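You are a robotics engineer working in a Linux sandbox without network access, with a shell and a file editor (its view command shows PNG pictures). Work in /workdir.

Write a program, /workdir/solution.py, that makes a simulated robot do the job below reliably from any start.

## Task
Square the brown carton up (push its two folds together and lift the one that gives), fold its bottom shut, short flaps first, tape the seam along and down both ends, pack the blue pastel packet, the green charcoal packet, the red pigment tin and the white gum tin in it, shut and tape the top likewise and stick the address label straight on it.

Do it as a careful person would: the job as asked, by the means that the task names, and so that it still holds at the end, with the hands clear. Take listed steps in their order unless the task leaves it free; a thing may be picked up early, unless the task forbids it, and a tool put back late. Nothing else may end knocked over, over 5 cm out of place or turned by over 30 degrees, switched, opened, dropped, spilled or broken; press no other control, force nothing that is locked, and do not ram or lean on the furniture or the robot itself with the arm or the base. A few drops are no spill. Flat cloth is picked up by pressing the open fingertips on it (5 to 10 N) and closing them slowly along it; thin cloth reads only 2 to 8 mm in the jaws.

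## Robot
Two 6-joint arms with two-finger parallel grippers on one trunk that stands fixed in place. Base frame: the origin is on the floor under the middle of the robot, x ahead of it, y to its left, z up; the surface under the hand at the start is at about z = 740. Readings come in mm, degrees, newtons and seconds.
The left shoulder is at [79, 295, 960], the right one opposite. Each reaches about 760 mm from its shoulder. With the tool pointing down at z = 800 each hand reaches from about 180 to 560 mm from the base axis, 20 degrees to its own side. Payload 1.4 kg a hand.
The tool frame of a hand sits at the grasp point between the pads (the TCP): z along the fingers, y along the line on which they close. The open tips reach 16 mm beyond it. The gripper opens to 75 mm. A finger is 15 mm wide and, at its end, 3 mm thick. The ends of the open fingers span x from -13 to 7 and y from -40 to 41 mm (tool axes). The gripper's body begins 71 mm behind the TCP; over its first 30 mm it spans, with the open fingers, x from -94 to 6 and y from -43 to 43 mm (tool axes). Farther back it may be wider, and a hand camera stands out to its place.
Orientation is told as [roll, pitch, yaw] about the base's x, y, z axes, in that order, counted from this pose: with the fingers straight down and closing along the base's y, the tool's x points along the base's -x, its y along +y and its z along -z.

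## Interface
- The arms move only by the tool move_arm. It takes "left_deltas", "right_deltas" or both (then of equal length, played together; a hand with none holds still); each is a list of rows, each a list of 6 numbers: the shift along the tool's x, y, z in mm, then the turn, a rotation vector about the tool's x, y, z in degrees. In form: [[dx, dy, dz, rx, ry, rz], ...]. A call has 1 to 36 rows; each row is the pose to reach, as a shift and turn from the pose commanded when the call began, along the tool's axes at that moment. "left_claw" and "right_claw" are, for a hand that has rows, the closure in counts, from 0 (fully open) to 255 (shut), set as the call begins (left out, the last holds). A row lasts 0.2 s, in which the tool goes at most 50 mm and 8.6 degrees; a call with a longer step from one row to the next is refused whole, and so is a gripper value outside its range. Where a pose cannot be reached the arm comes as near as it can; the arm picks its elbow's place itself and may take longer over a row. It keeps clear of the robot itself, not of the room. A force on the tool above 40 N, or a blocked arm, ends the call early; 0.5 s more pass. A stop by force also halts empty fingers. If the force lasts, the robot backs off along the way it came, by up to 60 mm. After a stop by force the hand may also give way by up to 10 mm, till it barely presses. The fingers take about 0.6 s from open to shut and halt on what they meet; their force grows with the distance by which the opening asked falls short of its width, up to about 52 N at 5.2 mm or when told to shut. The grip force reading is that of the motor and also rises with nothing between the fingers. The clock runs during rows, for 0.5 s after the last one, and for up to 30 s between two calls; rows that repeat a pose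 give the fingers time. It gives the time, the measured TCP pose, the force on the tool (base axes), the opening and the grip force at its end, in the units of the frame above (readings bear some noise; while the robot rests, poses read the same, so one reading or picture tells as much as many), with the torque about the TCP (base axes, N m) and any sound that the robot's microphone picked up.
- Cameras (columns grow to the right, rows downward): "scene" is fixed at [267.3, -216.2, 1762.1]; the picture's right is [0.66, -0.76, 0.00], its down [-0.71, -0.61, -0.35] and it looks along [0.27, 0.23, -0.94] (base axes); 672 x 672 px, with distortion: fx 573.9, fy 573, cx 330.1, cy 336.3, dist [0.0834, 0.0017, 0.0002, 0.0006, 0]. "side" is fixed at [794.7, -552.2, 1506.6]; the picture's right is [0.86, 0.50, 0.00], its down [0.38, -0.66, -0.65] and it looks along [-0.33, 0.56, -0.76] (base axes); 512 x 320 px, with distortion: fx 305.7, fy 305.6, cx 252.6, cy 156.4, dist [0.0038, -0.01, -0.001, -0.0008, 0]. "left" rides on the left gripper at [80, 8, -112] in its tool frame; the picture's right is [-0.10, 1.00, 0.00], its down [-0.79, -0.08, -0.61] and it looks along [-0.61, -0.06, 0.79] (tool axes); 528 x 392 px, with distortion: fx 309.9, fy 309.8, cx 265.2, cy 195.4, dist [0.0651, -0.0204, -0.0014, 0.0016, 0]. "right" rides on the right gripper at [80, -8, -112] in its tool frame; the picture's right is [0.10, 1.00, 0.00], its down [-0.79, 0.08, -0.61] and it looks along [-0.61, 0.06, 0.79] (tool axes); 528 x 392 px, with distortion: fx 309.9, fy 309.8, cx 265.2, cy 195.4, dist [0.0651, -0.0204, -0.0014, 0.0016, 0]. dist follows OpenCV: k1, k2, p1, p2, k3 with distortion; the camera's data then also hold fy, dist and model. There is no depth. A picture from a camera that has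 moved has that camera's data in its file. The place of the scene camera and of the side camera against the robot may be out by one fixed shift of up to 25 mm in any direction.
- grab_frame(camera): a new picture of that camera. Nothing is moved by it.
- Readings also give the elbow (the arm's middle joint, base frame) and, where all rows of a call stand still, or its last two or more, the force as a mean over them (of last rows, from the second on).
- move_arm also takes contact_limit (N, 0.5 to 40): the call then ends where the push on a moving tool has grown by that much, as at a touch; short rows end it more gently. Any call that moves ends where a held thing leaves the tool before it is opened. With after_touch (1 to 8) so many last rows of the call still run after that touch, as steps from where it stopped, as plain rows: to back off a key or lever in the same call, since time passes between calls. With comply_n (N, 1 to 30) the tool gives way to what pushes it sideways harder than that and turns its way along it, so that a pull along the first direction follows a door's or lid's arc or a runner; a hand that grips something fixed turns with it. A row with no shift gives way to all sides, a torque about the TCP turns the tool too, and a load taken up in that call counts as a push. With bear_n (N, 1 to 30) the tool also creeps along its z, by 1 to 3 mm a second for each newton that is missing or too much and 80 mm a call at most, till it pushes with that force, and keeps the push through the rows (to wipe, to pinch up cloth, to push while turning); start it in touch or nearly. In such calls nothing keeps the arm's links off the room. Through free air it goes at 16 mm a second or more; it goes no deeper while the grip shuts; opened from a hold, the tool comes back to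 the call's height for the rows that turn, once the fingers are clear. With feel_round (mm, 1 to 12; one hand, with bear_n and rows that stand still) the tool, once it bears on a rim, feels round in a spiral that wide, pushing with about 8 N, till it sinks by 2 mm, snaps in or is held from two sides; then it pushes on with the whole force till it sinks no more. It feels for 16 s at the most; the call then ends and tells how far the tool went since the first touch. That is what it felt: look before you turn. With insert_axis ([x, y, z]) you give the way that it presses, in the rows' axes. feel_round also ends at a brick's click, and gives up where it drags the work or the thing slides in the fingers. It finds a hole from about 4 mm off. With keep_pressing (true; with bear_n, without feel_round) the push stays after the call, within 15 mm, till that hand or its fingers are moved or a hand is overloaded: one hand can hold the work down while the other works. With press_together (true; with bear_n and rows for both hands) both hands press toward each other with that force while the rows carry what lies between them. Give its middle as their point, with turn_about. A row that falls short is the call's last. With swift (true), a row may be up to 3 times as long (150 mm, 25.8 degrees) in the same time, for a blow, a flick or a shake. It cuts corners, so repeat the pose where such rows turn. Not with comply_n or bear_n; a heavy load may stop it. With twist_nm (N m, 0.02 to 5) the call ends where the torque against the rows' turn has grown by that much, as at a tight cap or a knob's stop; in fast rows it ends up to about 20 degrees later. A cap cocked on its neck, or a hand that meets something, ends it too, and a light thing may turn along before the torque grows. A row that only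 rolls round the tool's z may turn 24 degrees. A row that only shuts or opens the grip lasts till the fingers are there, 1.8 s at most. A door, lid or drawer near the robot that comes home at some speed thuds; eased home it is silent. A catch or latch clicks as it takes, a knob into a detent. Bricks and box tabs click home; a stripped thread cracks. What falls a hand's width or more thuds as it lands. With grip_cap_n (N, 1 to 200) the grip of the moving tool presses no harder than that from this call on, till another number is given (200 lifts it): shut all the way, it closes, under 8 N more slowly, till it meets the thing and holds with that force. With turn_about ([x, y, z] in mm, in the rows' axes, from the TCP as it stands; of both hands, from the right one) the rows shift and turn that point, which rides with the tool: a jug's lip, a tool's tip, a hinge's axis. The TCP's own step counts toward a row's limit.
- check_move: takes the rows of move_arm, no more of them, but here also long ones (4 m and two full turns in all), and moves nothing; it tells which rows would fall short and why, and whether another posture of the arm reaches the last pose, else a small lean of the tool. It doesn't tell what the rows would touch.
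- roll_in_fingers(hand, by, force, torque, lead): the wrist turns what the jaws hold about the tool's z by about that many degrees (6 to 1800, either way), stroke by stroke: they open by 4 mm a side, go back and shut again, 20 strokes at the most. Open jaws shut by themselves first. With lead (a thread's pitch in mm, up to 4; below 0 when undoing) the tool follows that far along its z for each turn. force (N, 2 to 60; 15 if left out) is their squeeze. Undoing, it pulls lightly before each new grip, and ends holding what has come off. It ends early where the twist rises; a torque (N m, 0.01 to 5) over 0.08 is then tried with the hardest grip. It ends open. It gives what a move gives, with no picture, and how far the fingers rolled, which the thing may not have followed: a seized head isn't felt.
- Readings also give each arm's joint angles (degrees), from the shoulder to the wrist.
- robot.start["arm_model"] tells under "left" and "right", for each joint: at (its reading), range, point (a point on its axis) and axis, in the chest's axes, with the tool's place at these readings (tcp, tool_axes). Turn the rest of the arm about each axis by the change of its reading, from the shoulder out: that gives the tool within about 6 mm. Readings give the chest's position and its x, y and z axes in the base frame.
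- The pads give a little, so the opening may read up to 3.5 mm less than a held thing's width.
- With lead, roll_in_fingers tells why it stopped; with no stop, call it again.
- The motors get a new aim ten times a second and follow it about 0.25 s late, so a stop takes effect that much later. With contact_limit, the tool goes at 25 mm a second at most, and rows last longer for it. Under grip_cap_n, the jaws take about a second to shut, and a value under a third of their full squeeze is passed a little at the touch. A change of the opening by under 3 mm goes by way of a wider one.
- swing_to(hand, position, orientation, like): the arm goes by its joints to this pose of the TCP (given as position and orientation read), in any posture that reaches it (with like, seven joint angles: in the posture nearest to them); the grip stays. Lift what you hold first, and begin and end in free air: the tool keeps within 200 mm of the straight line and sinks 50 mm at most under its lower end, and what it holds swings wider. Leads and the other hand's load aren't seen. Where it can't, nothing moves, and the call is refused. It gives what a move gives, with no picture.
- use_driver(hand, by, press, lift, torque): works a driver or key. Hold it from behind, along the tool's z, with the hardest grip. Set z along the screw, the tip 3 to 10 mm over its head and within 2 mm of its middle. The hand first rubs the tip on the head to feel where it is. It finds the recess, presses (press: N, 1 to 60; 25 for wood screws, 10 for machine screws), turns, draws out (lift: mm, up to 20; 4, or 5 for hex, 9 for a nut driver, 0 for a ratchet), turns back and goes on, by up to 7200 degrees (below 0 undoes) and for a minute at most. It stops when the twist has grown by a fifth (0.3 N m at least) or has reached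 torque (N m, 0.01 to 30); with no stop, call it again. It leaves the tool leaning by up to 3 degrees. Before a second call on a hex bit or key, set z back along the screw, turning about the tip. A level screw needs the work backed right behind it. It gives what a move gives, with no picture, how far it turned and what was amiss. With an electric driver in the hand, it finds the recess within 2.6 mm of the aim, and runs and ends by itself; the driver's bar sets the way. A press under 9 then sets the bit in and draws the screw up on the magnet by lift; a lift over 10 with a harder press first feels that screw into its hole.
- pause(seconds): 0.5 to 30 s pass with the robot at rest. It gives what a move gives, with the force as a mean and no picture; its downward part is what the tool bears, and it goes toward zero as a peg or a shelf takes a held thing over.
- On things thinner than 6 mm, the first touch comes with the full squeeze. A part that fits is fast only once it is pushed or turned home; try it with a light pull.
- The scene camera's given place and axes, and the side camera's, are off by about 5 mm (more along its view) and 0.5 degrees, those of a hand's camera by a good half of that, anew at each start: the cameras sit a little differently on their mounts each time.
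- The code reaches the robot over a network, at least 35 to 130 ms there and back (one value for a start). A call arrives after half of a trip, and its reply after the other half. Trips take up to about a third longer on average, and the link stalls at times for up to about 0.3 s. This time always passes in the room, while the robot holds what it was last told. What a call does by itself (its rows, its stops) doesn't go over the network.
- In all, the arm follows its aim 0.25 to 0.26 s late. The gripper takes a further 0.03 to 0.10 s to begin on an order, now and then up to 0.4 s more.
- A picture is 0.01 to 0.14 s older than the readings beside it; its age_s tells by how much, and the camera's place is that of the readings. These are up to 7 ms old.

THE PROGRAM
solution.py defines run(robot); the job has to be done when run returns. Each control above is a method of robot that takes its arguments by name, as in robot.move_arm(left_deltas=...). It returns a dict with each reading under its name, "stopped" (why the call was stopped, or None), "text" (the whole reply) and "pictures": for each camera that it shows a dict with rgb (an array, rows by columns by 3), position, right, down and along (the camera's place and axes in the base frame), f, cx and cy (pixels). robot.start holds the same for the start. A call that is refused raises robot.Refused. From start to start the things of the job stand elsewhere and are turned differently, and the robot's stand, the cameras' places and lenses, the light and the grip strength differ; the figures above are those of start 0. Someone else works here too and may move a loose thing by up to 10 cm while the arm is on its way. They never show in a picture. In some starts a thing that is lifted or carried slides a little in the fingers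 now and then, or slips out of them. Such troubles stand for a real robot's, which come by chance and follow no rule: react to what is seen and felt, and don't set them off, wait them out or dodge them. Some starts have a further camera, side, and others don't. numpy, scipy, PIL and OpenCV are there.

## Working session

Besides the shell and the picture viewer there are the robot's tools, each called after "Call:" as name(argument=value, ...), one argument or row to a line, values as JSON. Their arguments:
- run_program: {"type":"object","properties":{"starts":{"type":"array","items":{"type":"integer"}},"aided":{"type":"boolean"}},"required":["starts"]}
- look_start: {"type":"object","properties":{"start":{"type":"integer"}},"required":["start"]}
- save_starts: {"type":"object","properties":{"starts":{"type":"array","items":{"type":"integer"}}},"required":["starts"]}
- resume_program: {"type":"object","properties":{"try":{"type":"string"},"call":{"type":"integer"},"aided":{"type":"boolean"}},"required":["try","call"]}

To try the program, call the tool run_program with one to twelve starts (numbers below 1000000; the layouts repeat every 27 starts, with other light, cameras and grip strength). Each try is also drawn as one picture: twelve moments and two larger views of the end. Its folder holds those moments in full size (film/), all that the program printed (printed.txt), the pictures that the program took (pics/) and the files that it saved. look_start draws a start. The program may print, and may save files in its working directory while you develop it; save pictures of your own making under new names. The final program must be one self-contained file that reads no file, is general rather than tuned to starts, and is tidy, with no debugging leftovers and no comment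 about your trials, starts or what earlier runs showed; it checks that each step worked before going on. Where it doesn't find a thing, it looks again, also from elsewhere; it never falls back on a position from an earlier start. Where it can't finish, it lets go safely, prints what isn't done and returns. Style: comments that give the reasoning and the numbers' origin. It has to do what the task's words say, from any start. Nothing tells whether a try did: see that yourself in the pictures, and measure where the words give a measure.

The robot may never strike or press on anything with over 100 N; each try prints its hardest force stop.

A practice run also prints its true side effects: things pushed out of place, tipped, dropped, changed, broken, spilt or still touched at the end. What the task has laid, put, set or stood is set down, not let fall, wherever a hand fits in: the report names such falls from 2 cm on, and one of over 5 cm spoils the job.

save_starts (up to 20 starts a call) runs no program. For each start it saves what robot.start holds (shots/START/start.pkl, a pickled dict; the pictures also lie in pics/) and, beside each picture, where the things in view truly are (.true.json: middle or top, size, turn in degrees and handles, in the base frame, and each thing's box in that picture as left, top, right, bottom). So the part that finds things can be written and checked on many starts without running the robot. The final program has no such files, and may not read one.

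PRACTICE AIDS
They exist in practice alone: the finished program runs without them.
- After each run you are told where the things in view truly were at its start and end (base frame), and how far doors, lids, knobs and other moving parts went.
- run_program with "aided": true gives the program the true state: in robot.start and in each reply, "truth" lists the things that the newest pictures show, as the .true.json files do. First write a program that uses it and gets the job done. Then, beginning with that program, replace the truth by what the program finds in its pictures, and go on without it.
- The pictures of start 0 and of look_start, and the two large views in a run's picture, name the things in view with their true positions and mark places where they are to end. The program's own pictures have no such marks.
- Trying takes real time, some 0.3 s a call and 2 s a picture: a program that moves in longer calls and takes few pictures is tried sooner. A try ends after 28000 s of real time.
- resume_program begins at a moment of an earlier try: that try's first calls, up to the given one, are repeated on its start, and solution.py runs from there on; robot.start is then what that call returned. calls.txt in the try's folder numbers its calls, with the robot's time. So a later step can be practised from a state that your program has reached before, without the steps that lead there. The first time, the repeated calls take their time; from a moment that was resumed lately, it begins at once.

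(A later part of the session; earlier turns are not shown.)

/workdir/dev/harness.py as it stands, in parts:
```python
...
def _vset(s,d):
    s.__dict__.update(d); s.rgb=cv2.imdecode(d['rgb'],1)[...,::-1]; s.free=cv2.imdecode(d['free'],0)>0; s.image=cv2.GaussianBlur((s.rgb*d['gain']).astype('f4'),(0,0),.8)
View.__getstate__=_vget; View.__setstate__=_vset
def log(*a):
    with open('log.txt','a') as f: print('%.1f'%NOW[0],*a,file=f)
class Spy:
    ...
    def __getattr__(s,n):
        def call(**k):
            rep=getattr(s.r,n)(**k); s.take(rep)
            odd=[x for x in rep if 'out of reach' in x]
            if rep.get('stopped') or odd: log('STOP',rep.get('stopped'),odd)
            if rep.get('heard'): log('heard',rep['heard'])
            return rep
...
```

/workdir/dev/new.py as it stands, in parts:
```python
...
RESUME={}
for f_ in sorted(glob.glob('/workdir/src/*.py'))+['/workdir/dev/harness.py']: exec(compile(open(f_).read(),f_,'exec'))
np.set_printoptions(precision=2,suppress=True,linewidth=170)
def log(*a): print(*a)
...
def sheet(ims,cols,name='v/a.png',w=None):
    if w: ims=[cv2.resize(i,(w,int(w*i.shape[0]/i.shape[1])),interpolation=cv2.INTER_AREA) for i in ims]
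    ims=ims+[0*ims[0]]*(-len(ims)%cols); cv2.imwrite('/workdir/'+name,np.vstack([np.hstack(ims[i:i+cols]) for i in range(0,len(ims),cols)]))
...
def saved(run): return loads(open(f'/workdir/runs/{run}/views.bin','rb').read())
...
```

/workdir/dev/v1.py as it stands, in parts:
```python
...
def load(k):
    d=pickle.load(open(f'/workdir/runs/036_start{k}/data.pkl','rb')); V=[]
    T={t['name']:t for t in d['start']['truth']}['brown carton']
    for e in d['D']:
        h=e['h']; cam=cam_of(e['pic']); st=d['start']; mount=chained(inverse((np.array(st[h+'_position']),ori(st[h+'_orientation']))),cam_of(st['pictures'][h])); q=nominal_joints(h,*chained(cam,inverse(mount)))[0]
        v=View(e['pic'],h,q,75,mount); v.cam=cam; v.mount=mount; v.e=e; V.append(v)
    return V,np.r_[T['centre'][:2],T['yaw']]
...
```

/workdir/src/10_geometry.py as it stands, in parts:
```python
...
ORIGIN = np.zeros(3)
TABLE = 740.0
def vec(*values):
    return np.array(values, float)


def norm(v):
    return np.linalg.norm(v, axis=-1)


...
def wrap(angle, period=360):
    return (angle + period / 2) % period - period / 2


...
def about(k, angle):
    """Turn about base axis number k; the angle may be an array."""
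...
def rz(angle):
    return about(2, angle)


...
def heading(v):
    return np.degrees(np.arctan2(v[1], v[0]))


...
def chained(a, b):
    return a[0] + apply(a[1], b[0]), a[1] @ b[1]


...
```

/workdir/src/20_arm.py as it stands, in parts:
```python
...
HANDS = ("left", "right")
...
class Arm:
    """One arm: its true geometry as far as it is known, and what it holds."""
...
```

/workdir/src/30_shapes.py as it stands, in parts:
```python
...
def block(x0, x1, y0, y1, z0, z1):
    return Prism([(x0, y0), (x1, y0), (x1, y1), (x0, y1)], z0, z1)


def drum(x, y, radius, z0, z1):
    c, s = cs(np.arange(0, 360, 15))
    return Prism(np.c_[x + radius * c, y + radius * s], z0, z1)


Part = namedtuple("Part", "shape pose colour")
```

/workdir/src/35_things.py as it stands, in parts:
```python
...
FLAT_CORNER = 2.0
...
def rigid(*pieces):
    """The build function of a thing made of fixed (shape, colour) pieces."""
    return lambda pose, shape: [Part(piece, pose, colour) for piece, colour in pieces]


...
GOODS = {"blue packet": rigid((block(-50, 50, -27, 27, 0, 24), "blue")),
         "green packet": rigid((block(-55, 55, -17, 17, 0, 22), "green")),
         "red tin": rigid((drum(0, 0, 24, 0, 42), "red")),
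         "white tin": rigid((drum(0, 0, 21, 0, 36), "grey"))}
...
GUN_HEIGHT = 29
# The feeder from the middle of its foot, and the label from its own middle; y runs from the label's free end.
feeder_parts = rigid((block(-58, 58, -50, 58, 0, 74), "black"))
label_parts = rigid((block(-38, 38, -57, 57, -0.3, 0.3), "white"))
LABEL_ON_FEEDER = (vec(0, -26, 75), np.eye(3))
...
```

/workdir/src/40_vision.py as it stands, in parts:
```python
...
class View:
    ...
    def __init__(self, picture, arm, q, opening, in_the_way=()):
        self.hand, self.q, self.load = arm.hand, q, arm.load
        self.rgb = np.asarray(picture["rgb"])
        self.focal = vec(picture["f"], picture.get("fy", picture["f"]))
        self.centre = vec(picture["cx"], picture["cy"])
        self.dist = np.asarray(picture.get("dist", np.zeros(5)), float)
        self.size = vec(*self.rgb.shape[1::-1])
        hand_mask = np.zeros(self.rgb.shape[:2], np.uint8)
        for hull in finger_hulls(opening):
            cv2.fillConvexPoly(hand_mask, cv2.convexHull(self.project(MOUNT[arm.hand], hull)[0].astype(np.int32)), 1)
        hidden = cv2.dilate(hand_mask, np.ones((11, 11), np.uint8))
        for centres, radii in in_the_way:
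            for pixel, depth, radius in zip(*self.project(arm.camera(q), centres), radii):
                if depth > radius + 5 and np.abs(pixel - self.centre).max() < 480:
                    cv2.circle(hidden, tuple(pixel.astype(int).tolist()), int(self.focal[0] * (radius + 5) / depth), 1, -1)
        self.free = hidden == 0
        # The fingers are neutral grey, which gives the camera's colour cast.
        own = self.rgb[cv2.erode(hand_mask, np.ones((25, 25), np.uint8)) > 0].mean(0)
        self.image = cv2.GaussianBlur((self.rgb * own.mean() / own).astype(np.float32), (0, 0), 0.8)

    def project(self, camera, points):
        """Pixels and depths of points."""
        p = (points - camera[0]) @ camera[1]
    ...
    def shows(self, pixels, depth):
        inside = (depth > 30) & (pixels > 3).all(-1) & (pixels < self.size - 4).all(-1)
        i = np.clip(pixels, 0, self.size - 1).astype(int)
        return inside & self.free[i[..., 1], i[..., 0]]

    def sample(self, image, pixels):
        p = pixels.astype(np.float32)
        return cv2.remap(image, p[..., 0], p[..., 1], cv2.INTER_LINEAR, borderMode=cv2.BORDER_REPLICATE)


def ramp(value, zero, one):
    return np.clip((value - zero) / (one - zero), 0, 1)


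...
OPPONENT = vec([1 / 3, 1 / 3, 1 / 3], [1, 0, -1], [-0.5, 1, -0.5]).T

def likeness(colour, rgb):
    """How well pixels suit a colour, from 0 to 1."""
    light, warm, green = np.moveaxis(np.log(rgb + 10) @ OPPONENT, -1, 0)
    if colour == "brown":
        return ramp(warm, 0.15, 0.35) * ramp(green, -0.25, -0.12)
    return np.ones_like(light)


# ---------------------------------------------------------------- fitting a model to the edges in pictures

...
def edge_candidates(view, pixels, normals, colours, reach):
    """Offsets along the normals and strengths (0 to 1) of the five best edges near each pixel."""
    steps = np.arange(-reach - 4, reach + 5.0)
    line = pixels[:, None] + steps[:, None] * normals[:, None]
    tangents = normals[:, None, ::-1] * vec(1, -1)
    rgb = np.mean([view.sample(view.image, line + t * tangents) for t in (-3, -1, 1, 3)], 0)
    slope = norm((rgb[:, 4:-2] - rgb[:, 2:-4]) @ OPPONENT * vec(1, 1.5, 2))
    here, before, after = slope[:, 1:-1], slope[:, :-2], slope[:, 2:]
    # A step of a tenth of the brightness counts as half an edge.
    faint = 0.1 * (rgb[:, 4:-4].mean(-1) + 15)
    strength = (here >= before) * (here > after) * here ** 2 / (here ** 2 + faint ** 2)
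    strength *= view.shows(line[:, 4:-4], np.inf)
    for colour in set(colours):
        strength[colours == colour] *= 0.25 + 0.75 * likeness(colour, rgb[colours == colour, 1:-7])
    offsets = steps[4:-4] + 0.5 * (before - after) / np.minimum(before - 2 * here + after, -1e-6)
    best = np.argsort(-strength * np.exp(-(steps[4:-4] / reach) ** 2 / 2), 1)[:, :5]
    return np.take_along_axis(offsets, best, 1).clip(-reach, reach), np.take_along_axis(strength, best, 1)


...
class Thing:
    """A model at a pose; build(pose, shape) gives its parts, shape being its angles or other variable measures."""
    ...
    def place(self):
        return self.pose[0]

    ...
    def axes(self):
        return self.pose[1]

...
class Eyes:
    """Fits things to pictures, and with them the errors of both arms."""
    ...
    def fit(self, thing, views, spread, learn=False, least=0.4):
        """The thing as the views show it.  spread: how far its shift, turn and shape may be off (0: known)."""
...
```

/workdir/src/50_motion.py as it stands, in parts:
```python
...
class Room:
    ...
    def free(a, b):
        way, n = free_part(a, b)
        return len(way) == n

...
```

View /workdir/v/a.png

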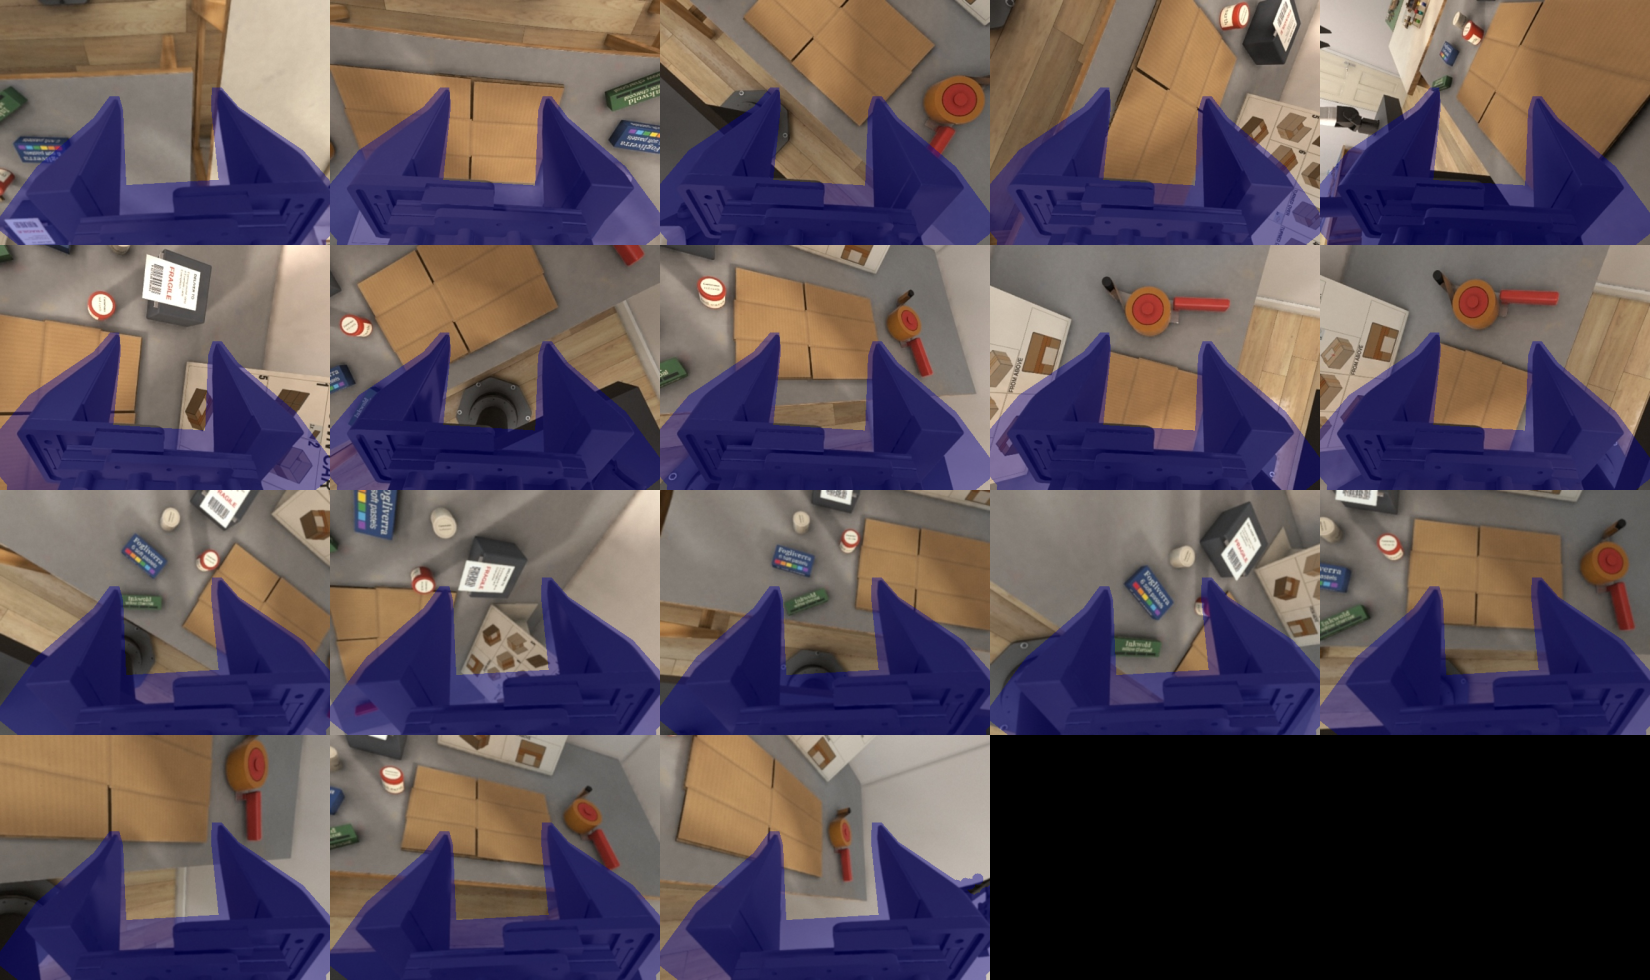

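```bash
cd /workdir && python - <<'E'
s=open('src/40_vision.py').read()
a=s.index('def likeness'); b=s.index('# ---------------------------------------------------------------- fitting')
s=s[:a]+'''def tones(rgb):
    return np.moveaxis(np.log(rgb + 10) @ OPPONENT, -1, 0)


def likeness(colour, rgb, level):
    """How well pixels suit a colour, from 0 to 1; level is the brightness of the grey table."""
    light, warm, green = tones(rgb)
    neutral = ramp(np.abs(warm - 0.05), 0.35, 0.25) * ramp(np.abs(green), 0.16, 0.1)
    return {"brown": lambda: ramp(warm, 0.15, 0.35) * ramp(green, -0.25, -0.12),
            "orange": lambda: ramp(warm, 0.55, 0.75),
            "red": lambda: ramp(warm, 0.3, 0.55) * ramp(green, -0.08, -0.2),
            "green": lambda: ramp(green, 0.05, 0.14) * ramp(warm, 0.25, 0.1),
            "blue": lambda: ramp(warm, -0.15, -0.35),
            "black": lambda: ramp(light - level, -0.4, -0.7) * neutral,
            "white": lambda: ramp(light - level + 2 * warm, -0.1, 0.6) * neutral,
            None: lambda: np.ones_like(light)}[colour]()


'''+s[b:]
s=s.replace("likeness(colour, rgb[colours == colour, 1:-7])","likeness(colour, rgb[colours == colour, 1:-7], view.level)")
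s=s.replace("""        self.image = cv2.GaussianBlur((self.rgb * own.mean() / own).astype(np.float32), (0, 0), 0.8)
""","""        self.image = cv2.GaussianBlur((self.rgb * own.mean() / own).astype(np.float32), (0, 0), 0.8)
        light, warm, green = tones(self.image[::4, ::4][self.free[::4, ::4]])
        self.level = np.median(light[np.argsort(np.abs(warm + 0.04) + np.abs(green))[:len(light) // 8]])
""")
open('src/40_vision.py','w').write(s)
s=open('src/35_things.py').read()
s=s.replace('"grey"','"white"')
open('src/35_things.py','w').write(s)
s=open('dev/harness.py').read()
s=s.replace("""(0,0),.8)
""","""(0,0),.8)
    if 'level' not in d:
        light,warm,green=tones(s.image[::4,::4][s.free[::4,::4]]); s.level=np.median(light[np.argsort(np.abs(warm+.04)+np.abs(green))[:len(light)//8]])
""")
s=s.replace("log('STOP',rep.get('stopped'),odd)","log('STOP',rep.get('stopped'),[(x,rep[x]) for x in odd],[np.round(rep.get(h+'_joint angles'))for h in HANDS])")
open('dev/harness.py','w').write(s)
E
cat > src/45_finding.py <<'E'


# ---------------------------------------------------------------- finding things on the table

# The table as a plan of square cells; rows run along x, columns along y.
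CELL = 4.0
PLAN = np.stack(np.meshgrid(np.arange(110, 950, CELL), np.arange(-800, 560, CELL), [0.0], indexing="ij"), -1)[:, :, 0]


def sampled_plans(eyes, views, height, known=()):
    """For each view, its colours on a level plane and where it sees that plane past the known parts."""
    for view in views:
        camera = eyes.camera(view)
        covered = np.zeros(view.free.shape, np.float32)
        for shape, pose, _ in known:
            corners, depths = view.project(camera, pose[0] + shape.corners @ pose[1].T)
            if depths.min() > 20:
                cv2.fillConvexPoly(covered, cv2.convexHull(corners.astype(np.int32)), 1)
        pixels, depth = view.project(camera, PLAN + height * Z)
        yield view, view.sample(view.image, pixels), view.shows(pixels, depth) & (view.sample(covered, pixels) == 0)


def colour_plan(eyes, views, colour, height, known):
    """How far the views agree that a cell has the colour, from -1 to 1; 0 where none sees it."""
    total, count = 0, 0.5
    for view, rgb, seen in sampled_plans(eyes, views, height, known):
        total = total + seen * (2 * likeness(colour, rgb, view.level) - 1)
        count = count + seen
    return (total / count).astype(np.float32)


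def front_edge(eyes, views):
    """x of the table's front edge: the nearest line at which the plan changes colour over most of its breadth."""
    steps = []
    for _, rgb, seen in sampled_plans(eyes, views, TABLE):
        change = np.diff(cv2.blur(np.log(rgb + 10), (1, 2)), axis=0) @ OPPONENT * vec(0.5, 1, 1)
        steps.append(np.where(seen[1:] & seen[:-1], norm(change).clip(max=0.1), np.nan))
    across = np.abs(PLAN[0, :, 1] + 100) < 500
    steps = np.ma.masked_invalid(steps)[:, :, across].mean(0).filled(0).mean(1)
    return PLAN[np.argmax(steps * (PLAN[1:, 0, 0] < 450)), 0, 0]


def candidates(eyes, views, thing, yaws, known=(), edge=0):
    """Poses at which the thing's footprint has its colours and the band round it has not, the best first."""
    scores = np.zeros((len(yaws), *PLAN.shape[:2]), np.float32)
    parts = thing.parts()
    for colour in sorted({part.colour for part in parts} - {None}):
        corners = [pose[0] + shape.corners @ pose[1].T for shape, pose, own in parts if own == colour]
        low, high = np.vstack(corners)[:, 2].min(), np.vstack(corners)[:, 2].max()
        # A white thing shows best by its lit top, the others by their sides.
        plan = colour_plan(eyes, views, colour, high if colour == "white" else (low + high) / 2, known)
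        plan[PLAN[..., 0] < edge] = 0
        corners = [points - thing.place for points in corners]
        half = int(norm(np.vstack(corners)).max() / CELL) + 6
        for score, yaw in zip(scores, yaws):
            inside = np.zeros((2 * half + 1,) * 2, np.float32)
            for points in corners:
                cells = ((points @ rz(yaw).T)[:, 1::-1] / CELL + half) * 16
                cv2.fillConvexPoly(inside, cv2.convexHull(cells.astype(np.int32)), 1, shift=4)
            band = cv2.dilate(inside, np.ones((9, 9))) - inside
            score += cv2.filter2D(plan, -1, inside / inside.sum() - band / band.sum(), borderType=cv2.BORDER_REPLICATE)
    for _ in range(3):
        k, i, j = np.unravel_index(scores.argmax(), scores.shape)
        yield Thing(thing.build, (PLAN[i, j] + thing.place[2] * Z, rz(yaws[k]) @ thing.axes), thing.shape), scores.max()
        scores[:, norm(PLAN - PLAN[i, j]) < 30] = -1
E
cat > dev/w6.py <<'E'
exec(open('/workdir/dev/new.py').read())
AT=(TABLE*Z,np.eye(3)); NAMES={'blue packet':'blue pastel packet','green packet':'green charcoal packet','red tin':'red pigment tin','white tin':'white gum tin'}
for k in sys.argv[1:]:
    V,T=saved(f'037_start{k}'); arms={h:Arm(h) for h in HANDS}; E=Eyes(arms); t0=time.time()
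    edge=front_edge(E,V)
    c,sc=next(candidates(E,V,Thing(lying_carton_parts,AT,[FLAT_CORNER]+[0]*8),np.arange(-150,-29,4),edge=edge+15))
    def err(t,n,off=ORIGIN,per=360):
        g=T[n]; return (t.place+t.axes@off-g['centre'])[:2].round(1),round(wrap(heading(t.axes[:,0])-g['yaw'],per),1),round(t.share,2)
    print(k,'edge',edge,'cand',round(sc,2),err(c,'brown carton'),end=' ')
    c=E.fit(c,V,[20,20,0,0,0,5]+[0]*9,learn=True); print(err(c,'brown carton'),[round(m.share,2) if m else None for m in c.matches.values()],front_edge(E,V),round(time.time()-t0,1))
    known=c.parts()
    def best(th,yaws,n,spread,off=ORIGIN,per=360):
        R=[]
        for c,sc in candidates(E,V,th,yaws,known):
            f=E.fit(c,V,spread); R.append((f,sc))
        print('   ',n,err(R[0][0],n,off,per),[(round(float(sc),2),round(f.share,2)) for f,sc in R],round(time.time()-t0,1)); known.extend(R[0][0].parts()); return R[0][0]
    best(Thing(gun_parts,((TABLE+GUN_HEIGHT)*Z,np.eye(3))),np.arange(-60,80,5),'red tape gun',[8,8,0,0,0,3],vec(-141.5,50.5,0))
    best(Thing(lambda p,s:feeder_parts(p,s)+label_parts(chained(p,LABEL_ON_FEEDER),s),AT),np.arange(-170,-9,6),'label feeder',[8,8,0,0,0,5])
    for n in GOODS: best(Thing(GOODS[n],AT),np.arange(0,180,10) if 'packet' in n else [0],NAMES[n],[6,6,0,0,0,6*('packet' in n)],per=180)
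    pickle.dump((arms['left'].errors,arms['right'].errors,E.cov),open(f'dev/cal{k}.pkl','wb'))
E
(python dev/w6.py 1 5 8 > /tmp/a.txt 2>&1 &  python dev/w6.py 12 18 19 23 > /tmp/b.txt 2>&1; wait); cat /tmp/a.txt /tmp/b.txt | sed 's/np.float64//g; s/array//g'
```

```text
1 edge 310.0 cand 1.03 (([ -3., -25.]), (-4.0), 0.0) (([-11.2,   1.2]), (-0.4), (0.8)) [None, (0.69), (0.87), (0.73), (0.76), (0.81), (0.86), (0.85), (0.89), (0.89), (0.83), (0.75), (0.86), (0.82), (0.82), (0.76), (0.79), (0.76)] 298.0 4.9
    red tape gun (([-10.1,  -6.3]), (-1.6), (0.76)) [(2.04, (0.76)), (1.87, (0.53)), (1.87, (0.76))] 7.8
    label feeder (([-146., -625.]), (-44.0), 0.0) [(0.93, 0.0), (0.87, (0.54)), (0.77, 0.0)] 10.6
    blue pastel packet (([-9.8,  0.3]), (-0.5), (0.81)) [(1.21, (0.81)), (0.89, (0.31)), (0.65, (0.55))] 12.8
    green charcoal packet (([-9.9,  0.4]), (-0.1), (0.66)) [(1.48, (0.66)), (1.09, (0.48)), (1.02, (0.32))] 15.4
    red pigment tin (([-161.4, -619.2]), (84.0), (0.29)) [(0.61, (0.29)), (0.58, 0.0), (0.56, (0.36))] 18.0
    white gum tin (([-12.2,   1.8]), (-19.0), (0.46)) [(1.14, (0.46)), (0.82, (0.55)), (0.65, 0.0)] 20.8
5 edge 354.0 cand 1.13 (([-1., 33.]), (-1.0), 0.0) (([8.8, 0.7]), (-0.5), (0.8)) [None, (0.78), (0.87), (0.71), (0.76), (0.74), (0.84), (0.83), (0.9), (0.9), (0.8), (0.77), (0.84), (0.82), (0.83), (0.82), (0.78), (0.77)] 370.0 4.7
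    red tape gun (([ 9.4, -6.5]), (-1.3), (0.75)) [(1.96, (0.75)), (1.82, (0.75)), (1.59, (0.54))] 7.9
    label feeder (([-171., -653.]), (-115.0), 0.0) [(0.58, 0.0), (0.58, 0.0), (0.57, 0.0)] 9.8
    blue pastel packet (([10.1,  0.5]), (0.3), (0.72)) [(1.22, (0.72)), (0.78, (0.48)), (0.64, (0.37))] 12.2
    green charcoal packet (([9.9, 2.1]), (-0.2), (0.76)) [(1.48, (0.76)), (1.03, (0.44)), (1.03, (0.48))] 14.1
    red pigment tin (([-198.1, -625.1]), (-84.0), (0.3)) [(0.63, (0.3)), (0.62, (0.29)), (0.58, 0.0)] 16.1
    white gum tin (([ 7. , -1.1]), (20.0), (0.37)) [(0.82, (0.37)), (0.72, (0.32)), (0.64, 0.0)] 17.8
8 edge 326.0 cand 1.05 (([28., -4.]), (-4.0), 0.0) (([-6.3, -2.7]), (-0.1), (0.76)) [None, (0.75), (0.8), (0.68), (0.81), None, (0.77), (0.8), (0.83), (0.9), (0.75), (0.7), (0.72), (0.63), (0.77), (0.75), (0.75), (0.77)] 306.0 3.3
    red tape gun (([ -7.9, -10.1]), (-1.7), (0.75)) [(1.93, (0.75)), (1.83, (0.75)), (1.64, (0.57))] 7.2
    label feeder (([-143., -619.]), (-14.0), 0.0) [(0.76, 0.0), (0.73, 0.0), (0.68, 0.0)] 9.9
    blue pastel packet (([-3.6, -5.3]), (-0.4), (0.83)) [(1.22, (0.83)), (0.79, (0.51)), (0.63, (0.44))] 11.9
    green charcoal packet (([-5.8, -3.8]), (-0.8), (0.79)) [(1.54, (0.79)), (0.98, (0.38)), (0.91, (0.43))] 13.8
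    red pigment tin (([-376.,   78.]), (86.0), 0.0) [(0.57, 0.0), (0.57, 0.0), (0.56, (0.24))] 15.6
    white gum tin (([-6.8, -3.3]), (42.0), (0.37)) [(0.92, (0.37)), (0.67, (0.32)), (0.65, 0.0)] 18.0
12 edge 258.0 cand 1.03 (([ 6., -2.]), (0.0), 0.0) (([-11.4,   0.5]), (-0.3), (0.8)) [None, (0.83), (0.86), (0.79), (0.78), (0.81), (0.83), (0.84), (0.9), (0.91), (0.64), (0.63), (0.85), None, (0.82), (0.75), (0.74), (0.7)] 250.0 5.1
    red tape gun (([-9.5, -0.3]), (-1.1), (0.71)) [(1.86, (0.71)), (1.68, (0.71)), (1.51, (0.5))] 8.8
    label feeder (([-183., -635.]), (-62.0), 0.0) [(0.7, 0.0), (0.68, 0.0), (0.65, (0.23))] 11.6
    blue pastel packet (([-7.8, -0.1]), (-0.3), (0.84)) [(1.34, (0.84)), (0.87, (0.48)), (0.76, (0.49))] 15.0
    green charcoal packet (([-8.6, -0.1]), (-0.8), (0.74)) [(1.43, (0.74)), (0.93, (0.41)), (0.89, (0.4))] 16.5
    red pigment tin (([-187., -101.]), (65.0), 0.0) [(0.55, 0.0), (0.54, (0.19)), (0.53, 0.0)] 18.4
    white gum tin (([-8.7, -1.2]), (-1.0), (0.48)) [(1.0, (0.48)), (0.67, (0.41)), (0.63, 0.0)] 20.9
18 edge 306.0 cand 1.23 (([-12.,   0.]), (3.0), 0.0) (([-4. ,  2.5]), (0.6), (0.8)) [None, (0.74), (0.82), (0.83), (0.76), (0.85), (0.81), (0.81), (0.85), (0.88), (0.78), (0.76), (0.81), (0.81), (0.79), (0.79), (0.74), (0.74)] 306.0 4.1
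    red tape gun (([1.3, 0.5]), (-0.1), (0.74)) [(1.66, (0.74)), (1.43, (0.55)), (1.41, (0.6))] 6.4
    label feeder (([-183., -563.]), (-63.0), 0.0) [(0.81, 0.0), (0.66, 0.0), (0.63, 0.0)] 8.1
    blue pastel packet (([-2.9,  0.9]), (-0.6), (0.82)) [(1.3, (0.82)), (0.83, (0.82)), (0.69, (0.42))] 10.5
    green charcoal packet (([-3.5, -0.1]), (0.4), (0.73)) [(1.5, (0.73)), (1.06, (0.44)), (0.9, (0.4))] 13.1
    red pigment tin (([-9. , -1.3]), (29.0), (0.57)) [(0.89, (0.57)), (0.6, 0.0), (0.6, 0.0)] 15.9
    white gum tin (([-323., -195.]), (22.0), 0.0) [(0.68, 0.0), (0.67, 0.0), (0.61, 0.0)] 17.2
19 edge 146.0 cand 1.16 (([13., 21.]), (0.0), 0.0) (([-2.5,  0.2]), (-0.0), (0.77)) [None, (0.73), (0.81), (0.63), (0.82), None, (0.8), (0.77), (0.81), (0.91), (0.78), (0.89), (0.83), (0.72), (0.77), (0.74), (0.77), (0.73)] 306.0 2.9
    red tape gun (([ 0.7, -0.9]), (-0.6), (0.76)) [(1.73, (0.76)), (1.59, (0.54)), (1.49, (0.76))] 5.8
    label feeder (([-138., -627.]), (-50.0), 0.0) [(0.76, 0.0), (0.72, 0.0), (0.6, 0.0)] 8.1
    blue pastel packet (([ 0.2, -2.8]), (-0.3), (0.86)) [(1.32, (0.86)), (0.76, (0.49)), (0.75, (0.62))] 9.7
    green charcoal packet (([-0.1, -0.5]), (-0.0), (0.74)) [(1.52, (0.74)), (1.03, (0.49)), (0.96, (0.44))] 11.6
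    red pigment tin (([ -49., -152.]), (32.0), 0.0) [(0.59, 0.0), (0.58, 0.0), (0.57, (0.58))] 13.8
    white gum tin (([-163.,  296.]), (-88.0), 0.0) [(0.72, 0.0), (0.64, 0.0), (0.61, (0.45))] 15.8
23 edge 258.0 cand 1.31 (([-2.,  2.]), (1.0), 0.0) (([2. , 0.2]), (-0.3), (0.79)) [None, (0.8), (0.79), (0.76), (0.56), (0.84), (0.78), (0.81), (0.87), (0.87), (0.75), (0.79), (0.86), (0.82), (0.83), (0.87), (0.79), (0.78)] 262.0 2.5
    red tape gun (([ 7.6, -1.6]), (-0.1), (0.73)) [(1.71, (0.73)), (1.54, (0.54)), (1.51, (0.53))] 5.7
    label feeder (([-159., -643.]), (-52.0), 0.0) [(0.7, 0.0), (0.67, 0.0), (0.61, 0.0)] 7.9
    blue pastel packet (([ 2.9, -0.1]), (0.1), (0.73)) [(1.27, (0.73)), (0.85, (0.32)), (0.68, (0.42))] 9.7
    green charcoal packet (([2.7, 1. ]), (-0.2), (0.83)) [(1.5, (0.83)), (0.99, (0.46)), (0.98, (0.83))] 12.6
    red pigment tin (([150., -71.]), (-69.0), 0.0) [(0.62, 0.0), (0.61, (0.51)), (0.58, 0.0)] 15.0
    white gum tin (([2.8, 0.1]), (89.0), (0.38)) [(0.69, (0.38)), (0.69, 0.0), (0.59, 0.0)] 16.9
```

```bash
cd /workdir && python - <<'E'
s=open('src/45_finding.py').read()
s=s.replace('''from -1 to 1; 0 where none sees it."""''','''from 0 to 1."""''').replace("seen * (2 * likeness(colour, rgb, view.level) - 1)","seen * likeness(colour, rgb, view.level)").replace("< edge] = 0","< edge] = 0.5")
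open('src/45_finding.py','w').write(s)
E
cat > dev/w7.py <<'E'
exec(open('/workdir/dev/new.py').read())
ims=[]
for k in (1,8,19):
    V,T=saved(f'037_start{k}'); arms={h:Arm(h) for h in HANDS}; E=Eyes(arms)
    arms['left'].errors,arms['right'].errors,E.cov=pickle.load(open(f'dev/cal{k}.pkl','rb'))
    for c,z in (('black',777),('red',761),('white',776),('white',815)):
        p=colour_plan(E,V,c,z,())[::-1,::-1]; ims.append(cv2.resize((p*255).astype('u1'),None,fx=1.25,fy=1.25))
    print([round(v.level,1) for v in V])
sheet(ims,4)
E
python dev/w7.py
```

```text
[np.float64(4.9), np.float64(4.9), np.float64(4.8), np.float64(4.9), np.float64(4.9), np.float64(5.0), np.float64(4.7), np.float64(4.9), np.float64(5.2), np.float64(4.9), np.float64(4.9), np.float64(4.8), np.float64(4.9), np.float64(4.9), np.float64(4.7), np.float64(4.8), np.float64(4.8), np.float64(4.8)]
[np.float64(4.8), np.float64(4.9), np.float64(4.8), np.float64(5.3), np.float64(4.9), np.float64(5.0), np.float64(4.8), np.float64(4.8), np.float64(5.1), np.float64(5.3), np.float64(5.0), np.float64(5.1), np.float64(4.8), np.float64(5.0), np.float64(4.7), np.float64(5.0), np.float64(5.1), np.float64(5.1)]
[np.float64(5.0), np.float64(5.0), np.float64(5.0), np.float64(5.4), np.float64(5.0), np.float64(5.5), np.float64(5.1), np.float64(5.1), np.float64(5.3), np.float64(5.0), np.float64(5.0), np.float64(5.3), np.float64(4.6), np.float64(5.1), np.float64(4.9), np.float64(5.0), np.float64(5.3), np.float64(5.3)]
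```

View /workdir/v/a.png

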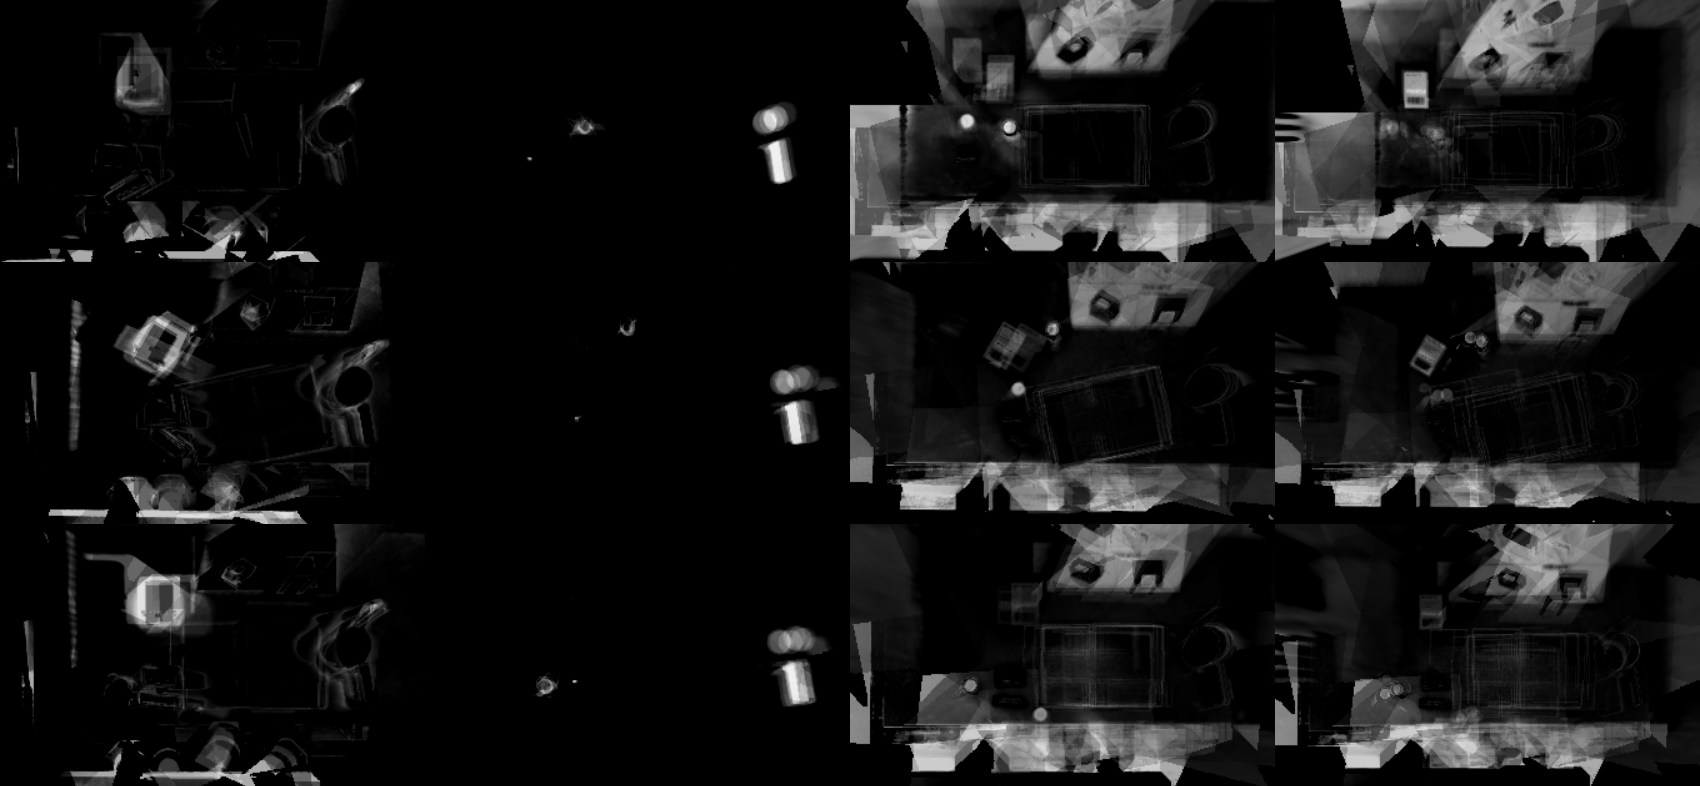

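```bash
cd /workdir && cat > src/45_finding.py <<'E'


# ---------------------------------------------------------------- finding things on the table

# The table as a plan of square cells; rows run along x, columns along y.
CELL = 4.0
PLAN = np.stack(np.meshgrid(np.arange(110, 950, CELL), np.arange(-760, 460, CELL), [0.0], indexing="ij"), -1)[:, :, 0]


def corners_of(part):
    return part.pose[0] + part.shape.corners @ part.pose[1].T


def colour_plan(eyes, views, colour, height, known=()):
    """How far the views agree, from 0 to 1, that each cell has the colour; known parts are looked past."""
    total, count = 0, 0.5
    for view in views:
        camera = eyes.camera(view)
        covered = np.zeros(view.free.shape, np.float32)
        for part in known:
            corners, depths = view.project(camera, corners_of(part))
            if depths.min() > 20:
                cv2.fillConvexPoly(covered, cv2.convexHull(corners.astype(np.int32)), 1)
        pixels, depth = view.project(camera, PLAN + height * Z)
        seen = view.shows(pixels, depth) & (view.sample(covered, pixels) == 0)
        total = total + seen * likeness(colour, view.sample(view.image, pixels), view.level)
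        count = count + seen
    return (total / count).astype(np.float32)


def front_edge(eyes, views):
    """x of the table's front edge: where the plan turns grey over most of its breadth."""
    grey = colour_plan(eyes, views, "grey", TABLE)[:100, np.abs(PLAN[0, :, 1] + 100) < 500].mean(1)
    rise = np.correlate(grey, np.r_[-np.linspace(0.2, 1, 8), np.linspace(1, 0.2, 8)])
    return PLAN[rise.argmax() + 8, 0, 0] - CELL / 2


def candidates(eyes, views, thing, yaws, edge, known):
    """Poses at which the thing's footprint has its colours and the band round it has not, the best first."""
    scores = np.zeros((len(yaws), *PLAN.shape[:2]), np.float32)
    for colour in sorted({part.colour for part in thing.parts()} - {None}):
        corners = np.array([corners_of(part) - thing.place for part in thing.parts() if part.colour == colour])
        # A white thing shows best by its lit top, the others by their sides.
        height = corners[..., 2].max() if colour == "white" else corners[..., 2].mean()
        plan = colour_plan(eyes, views, colour, thing.place[2] + height, known)
        # The floor tells nothing: it is as brown as a carton that juts out over it.
        plan[PLAN[..., 0] < edge] = 0.5 * (colour == "brown")
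        half = int(norm(corners).max() / CELL) + 6
        for score, yaw in zip(scores, yaws):
            inside = np.zeros((2 * half + 1,) * 2, np.float32)
            for cells in ((corners @ rz(yaw).T)[..., 1::-1] / CELL + half) * 16:
                cv2.fillConvexPoly(inside, cv2.convexHull(cells.astype(np.int32)), 1, shift=4)
            band = cv2.dilate(inside, np.ones((9, 9))) - inside
            score += cv2.filter2D(plan, -1, inside / inside.sum() - band / band.sum(), borderType=cv2.BORDER_REPLICATE)
    for _ in range(3):
        k, i, j = np.unravel_index(scores.argmax(), scores.shape)
        yield Thing(thing.build, (PLAN[i, j] + thing.place[2] * Z, rz(yaws[k]) @ thing.axes), thing.shape), scores.max()
        scores[:, norm(PLAN - PLAN[i, j]) < 40] = -1
E
python - <<'E'
s=open('/workdir/src/40_vision.py').read()
s=s.replace('''            "black"''','''            "grey": lambda: ramp(np.abs(warm + 0.04), 0.16, 0.08) * ramp(np.abs(light - level), 0.7, 0.4),
            "black"''')
open('/workdir/src/40_vision.py','w').write(s)
s=open('/workdir/src/35_things.py').read()
s=s.replace('''(drum(0, 0, 24, 0, 42), "red")),''','''(drum(0, 0, 24, 0, 42), "red"), (drum(0, 0, 19, 41, 42), "white")),''')
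a=s.index('# The feeder from')
s=s[:a]+'''# The label from its middle, and the feeder from the middle of its foot; y runs from the label's free end.
LABEL = block(-38, 38, -57, 57, -0.3, 0.3)
label_parts = rigid((LABEL, "white"))
feeder_parts = rigid((block(-58, 58, -50, 58, 0, 74), "black"), (block(-38, 38, -83, 31, 74.7, 75.3), "white"))
LABEL_ON_FEEDER = (vec(0, -26, 75), np.eye(3))
# The instruction card is found by a strip along its lower edge, from which it leans back by 30 degrees.
card_foot_parts = rigid((block(-210, 210, 0, 50, 0, 2), "white"))


def card_parts(pose, shape):
    return [Part(block(-215, 215, -3, 30, 0, 305), chained(pose, (ORIGIN, about(0, -30))), None)]
'''
open('/workdir/src/35_things.py','w').write(s)
E
cat > dev/w6.py <<'E'
exec(open('/workdir/dev/new.py').read())
AT=(TABLE*Z,np.eye(3)); NAMES={'blue packet':'blue pastel packet','green packet':'green charcoal packet','red tin':'red pigment tin','white tin':'white gum tin'}
for k in sys.argv[1:]:
    V,T=saved(f'037_start{k}'); arms={h:Arm(h) for h in HANDS}; E=Eyes(arms); t0=time.time()
    edge0=front_edge(E,V)
    c,sc=next(candidates(E,V,Thing(lying_carton_parts,AT,[FLAT_CORNER]+[0]*8),np.arange(-150,-29,4),edge0+15,()))
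    g0=ORIGIN
    def err(t,n,off=ORIGIN,per=360):
        if n not in T: return '?'
        g=T[n]; return '%.0f %.0f %.1f°'%(*(t.place+t.axes@off-g['centre']-g0)[:2],wrap(heading(t.axes[:,0])-g['yaw'],per))
    c=E.fit(c,V,[20,20,0,0,0,5]+[0]*9,learn=True); edge=front_edge(E,V); print(k,edge0,edge,'%.2f %.2f'%(sc,c.share),err(c,'brown carton'))
    g0=c.place-T['brown carton']['centre']
    known=c.parts()
    def best(th,yaws,n,spread,off=ORIGIN,per=360):
        R=[]
        for c,sc in candidates(E,V,th,yaws,edge,known):
            f=E.fit(c,V,spread) if spread else c; R.append((f,sc))
        print('   ',n,err(R[0][0],n,off,per),['%.2f/%.2f'%(sc,f.share) for f,sc in R]); known.extend(R[0][0].parts()); return R[0][0]
    best(Thing(gun_parts,((TABLE+GUN_HEIGHT)*Z,np.eye(3))),np.arange(-60,80,5),'red tape gun',[8,8,0,0,0,3],vec(-141.5,50.5,0))
    f=best(Thing(card_foot_parts,AT),np.arange(-120,-59,3),'carton leaflet',None,vec(0,80,0)); known+=card_parts(f.pose,())
    f=best(Thing(feeder_parts,AT),np.arange(-170,-9,6),'label feeder',[8,8,0,0,0,5])
    l=E.fit(Thing(label_parts,chained(f.pose,LABEL_ON_FEEDER)),V,[5,5,2,0,0,3]); print('    label',err(l,'address label'),'%.2f %.1f'%(l.share,l.place[2]))
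    for n in GOODS: best(Thing(GOODS[n],AT),np.arange(0,180,10) if 'packet' in n else [0],NAMES[n],[6,6,0,0,0,6*('packet' in n)],per=180)
    pickle.dump((arms['left'].errors,arms['right'].errors,E.cov),open(f'dev/cal{k}.pkl','wb'))
E
(python dev/w6.py 1 5 8 > /tmp/a.txt 2>&1 &  python dev/w6.py 12 18 19 23 > /tmp/b.txt 2>&1; wait); cat /tmp/a.txt /tmp/b.txt | sed "s/'//g"
```

```text
1 316.0 300.0 0.51 0.80 -11 1 -0.4°
    red tape gun 1 -8 -1.6° [1.02/0.76, 0.92/0.76, 0.90/0.53]
    carton leaflet -14 -7 0.0° [0.22/0.00, 0.19/0.00, 0.18/0.00]
    label feeder 1 3 -0.1° [0.43/0.54, 0.38/0.00, 0.35/0.00]
    label 0 2 -0.4° 0.66 816.5
    blue pastel packet 1 -1 -0.5° [0.61/0.81, 0.41/0.30, 0.28/0.54]
    green charcoal packet 1 -1 -0.1° [0.75/0.66, 0.49/0.40, 0.44/0.00]
    red pigment tin 1 -0 84.0° [0.86/0.37, 0.51/0.00, 0.34/0.00]
    white gum tin -1 1 -19.0° [0.56/0.46, 0.38/0.00, 0.21/0.00]
5 352.0 368.0 0.56 0.80 9 1 -0.5°
    red tape gun 1 -7 -1.3° [0.98/0.75, 0.91/0.75, 0.79/0.54]
    carton leaflet ? [0.21/0.00, 0.19/0.00, 0.17/0.00]
    label feeder -28 26 41.0° [0.27/0.00, 0.24/0.63, 0.24/0.00]
    label -12 16 41.0° 0.00 815.0
    blue pastel packet 1 -0 0.3° [0.61/0.72, 0.35/0.34, 0.27/0.31]
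    green charcoal packet 1 1 -0.2° [0.75/0.76, 0.47/0.42, 0.43/0.40]
    red pigment tin 8 1 -84.0° [0.75/0.28, 0.42/0.00, 0.27/0.00]
    white gum tin -2 -2 20.0° [0.40/0.37, 0.23/0.00, 0.21/0.00]
8 316.0 304.0 0.53 0.76 -7 -3 -0.1°
    red tape gun -1 -7 -1.6° [0.97/0.75, 0.92/0.75, 0.81/0.55]
    carton leaflet ? [0.15/0.00, 0.14/0.00, 0.12/0.00]
    label feeder 0 48 100.0° [0.34/0.00, 0.24/0.00, 0.21/0.00]
    label 14 9 100.0° 0.00 815.0
    blue pastel packet 3 -3 -0.4° [0.60/0.83, 0.37/0.29, 0.26/0.34]
    green charcoal packet 1 -1 -0.7° [0.77/0.79, 0.44/0.38, 0.43/0.37]
    red pigment tin 12 -2 86.0° [0.62/0.17, 0.46/0.00, 0.17/0.20]
    white gum tin -2 -1 42.0° [0.46/0.37, 0.15/0.00, 0.12/0.00]
12 264.0 252.0 0.51 0.80 -11 0 -0.3°
    red tape gun 2 -1 -1.1° [0.93/0.71, 0.84/0.71, 0.78/0.50]
    carton leaflet -11 -8 -1.0° [0.21/0.00, 0.18/0.00, 0.17/0.00]
    label feeder -28 -55 -92.0° [0.34/0.00, 0.29/0.00, 0.29/0.00]
    label -10 -24 -90.5° 0.32 815.0
    blue pastel packet 4 -1 -0.3° [0.68/0.84, 0.42/0.39, 0.33/0.42]
    green charcoal packet 3 -1 -0.8° [0.72/0.74, 0.41/0.36, 0.39/0.34]
    red pigment tin 7 -3 65.0° [0.63/0.42, 0.50/0.00, 0.21/0.00]
    white gum tin 3 -2 -1.0° [0.50/0.48, 0.18/0.00, 0.18/0.00]
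18 304.0 304.0 0.62 0.80 -4 3 0.6°
    red tape gun 5 -2 -0.1° [0.84/0.74, 0.72/0.55, 0.68/0.75]
    carton leaflet ? [0.12/0.00, 0.12/0.00, 0.11/0.00]
    label feeder -15 38 57.0° [0.31/0.00, 0.24/0.00, 0.23/0.00]
    label 1 19 57.0° 0.00 815.0
    blue pastel packet 1 -2 -0.6° [0.65/0.82, 0.37/0.35, 0.28/0.41]
    green charcoal packet 1 -3 0.4° [0.75/0.73, 0.47/0.44, 0.44/0.37]
    red pigment tin -0 -2 29.0° [0.57/0.56, 0.21/0.00, 0.16/0.00]
    white gum tin -179 -70 22.0° [0.17/0.00, 0.16/0.00, 0.16/0.00]
19 324.0 308.0 0.59 0.77 -3 0 -0.0°
    red tape gun 3 -1 -0.6° [0.87/0.76, 0.80/0.54, 0.75/0.76]
    carton leaflet ? [0.17/0.00, 0.16/0.00, 0.15/0.00]
    label feeder -7 45 58.0° [0.36/0.00, 0.28/0.61, 0.23/0.00]
    label 5 23 58.0° 0.00 815.0
    blue pastel packet 3 -3 -0.3° [0.66/0.86, 0.40/0.36, 0.31/0.39]
    green charcoal packet 2 -1 -0.0° [0.76/0.74, 0.47/0.41, 0.46/0.51]
    red pigment tin 2 0 32.0° [0.64/0.58, 0.35/0.00, 0.28/0.00]
    white gum tin 0 0 -88.0° [0.37/0.45, 0.29/0.00, 0.18/0.00]
23 256.0 264.0 0.65 0.79 2 0 -0.3°
    red tape gun 6 -2 -0.1° [0.86/0.73, 0.77/0.54, 0.75/0.52]
    carton leaflet ? [0.14/0.00, 0.13/0.00, 0.12/0.00]
    label feeder -21 41 68.0° [0.23/0.00, 0.23/0.00, 0.21/0.00]
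    label -1 19 68.0° 0.00 815.0
    blue pastel packet 1 -0 0.1° [0.64/0.73, 0.36/0.32, 0.27/0.37]
    green charcoal packet 1 1 -0.2° [0.76/0.83, 0.45/0.47, 0.45/0.43]
    red pigment tin 2 0 -69.0° [0.64/0.51, 0.34/0.00, 0.23/0.00]
    white gum tin 1 -0 89.0° [0.34/0.38, 0.20/0.00, 0.18/0.00]
```

```bash
cd /workdir && cat >> dev/new.py <<'E'
def crop(v,cam,c,r,S=420,m=None):
    px,d=v.project(cam,np.array(c,float)); h=r*v.focal[0]/d
    M=np.array([[S/2/h,0,S/2-px[0]*S/2/h],[0,S/2/h,S/2-px[1]*S/2/h]])
    im=cv2.warpAffine(np.ascontiguousarray(v.rgb[...,::-1]),M,(S,S),flags=cv2.INTER_CUBIC)
    if m is not None:
        for p,w in zip(*m.points): cv2.circle(im,tuple((M[:,:2]@p+M[:,2]).round().astype(int)),2,(0,255,0) if w>.4 else (255,0,255),-1)
        cv2.putText(im,'%.2f'%m.share,(5,20),0,.6,(0,255,255),2)
    return im
def load37(k):
    V,T=saved(f'037_start{k}'); arms={h:Arm(h) for h in HANDS}; E=Eyes(arms)
    arms['left'].errors,arms['right'].errors,E.cov=pickle.load(open(f'/workdir/dev/cal{k}.pkl','rb')); return V,T,E
E
cat > dev/w7.py <<'E'
exec(open('/workdir/dev/new.py').read())
ims=[]
for k,n,N,dx in ((5,'red tin','red pigment tin',9),(8,'red tin','red pigment tin',-7),(18,'white tin','white gum tin',-4),(5,'white tin','white gum tin',9)):
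    V,T,E=load37(k); c=np.array(T[N]['centre'])+dx*X
    f=E.fit(Thing(GOODS[n],(c*[1,1,0]+TABLE*Z,np.eye(3))),V,[3,3,0,0,0,0])
    row=[crop(V[i],m.camera,c,45,190,m) for i,m in f.matches.items() if m][:8]; ims+=row+[0*row[0]]*(8-len(row)); print(f.place-c,f.share)
sheet(ims,8)
E
python dev/w7.py
```

```text
[  2.39   1.02 -21.  ] 0.31390981376080646
[  0.   0. -21.] 0.0
[ -0.19  -0.11 -18.  ] 0.3148650404250299
[ -0.07  -0.02 -18.  ] 0.3680801479387827
```

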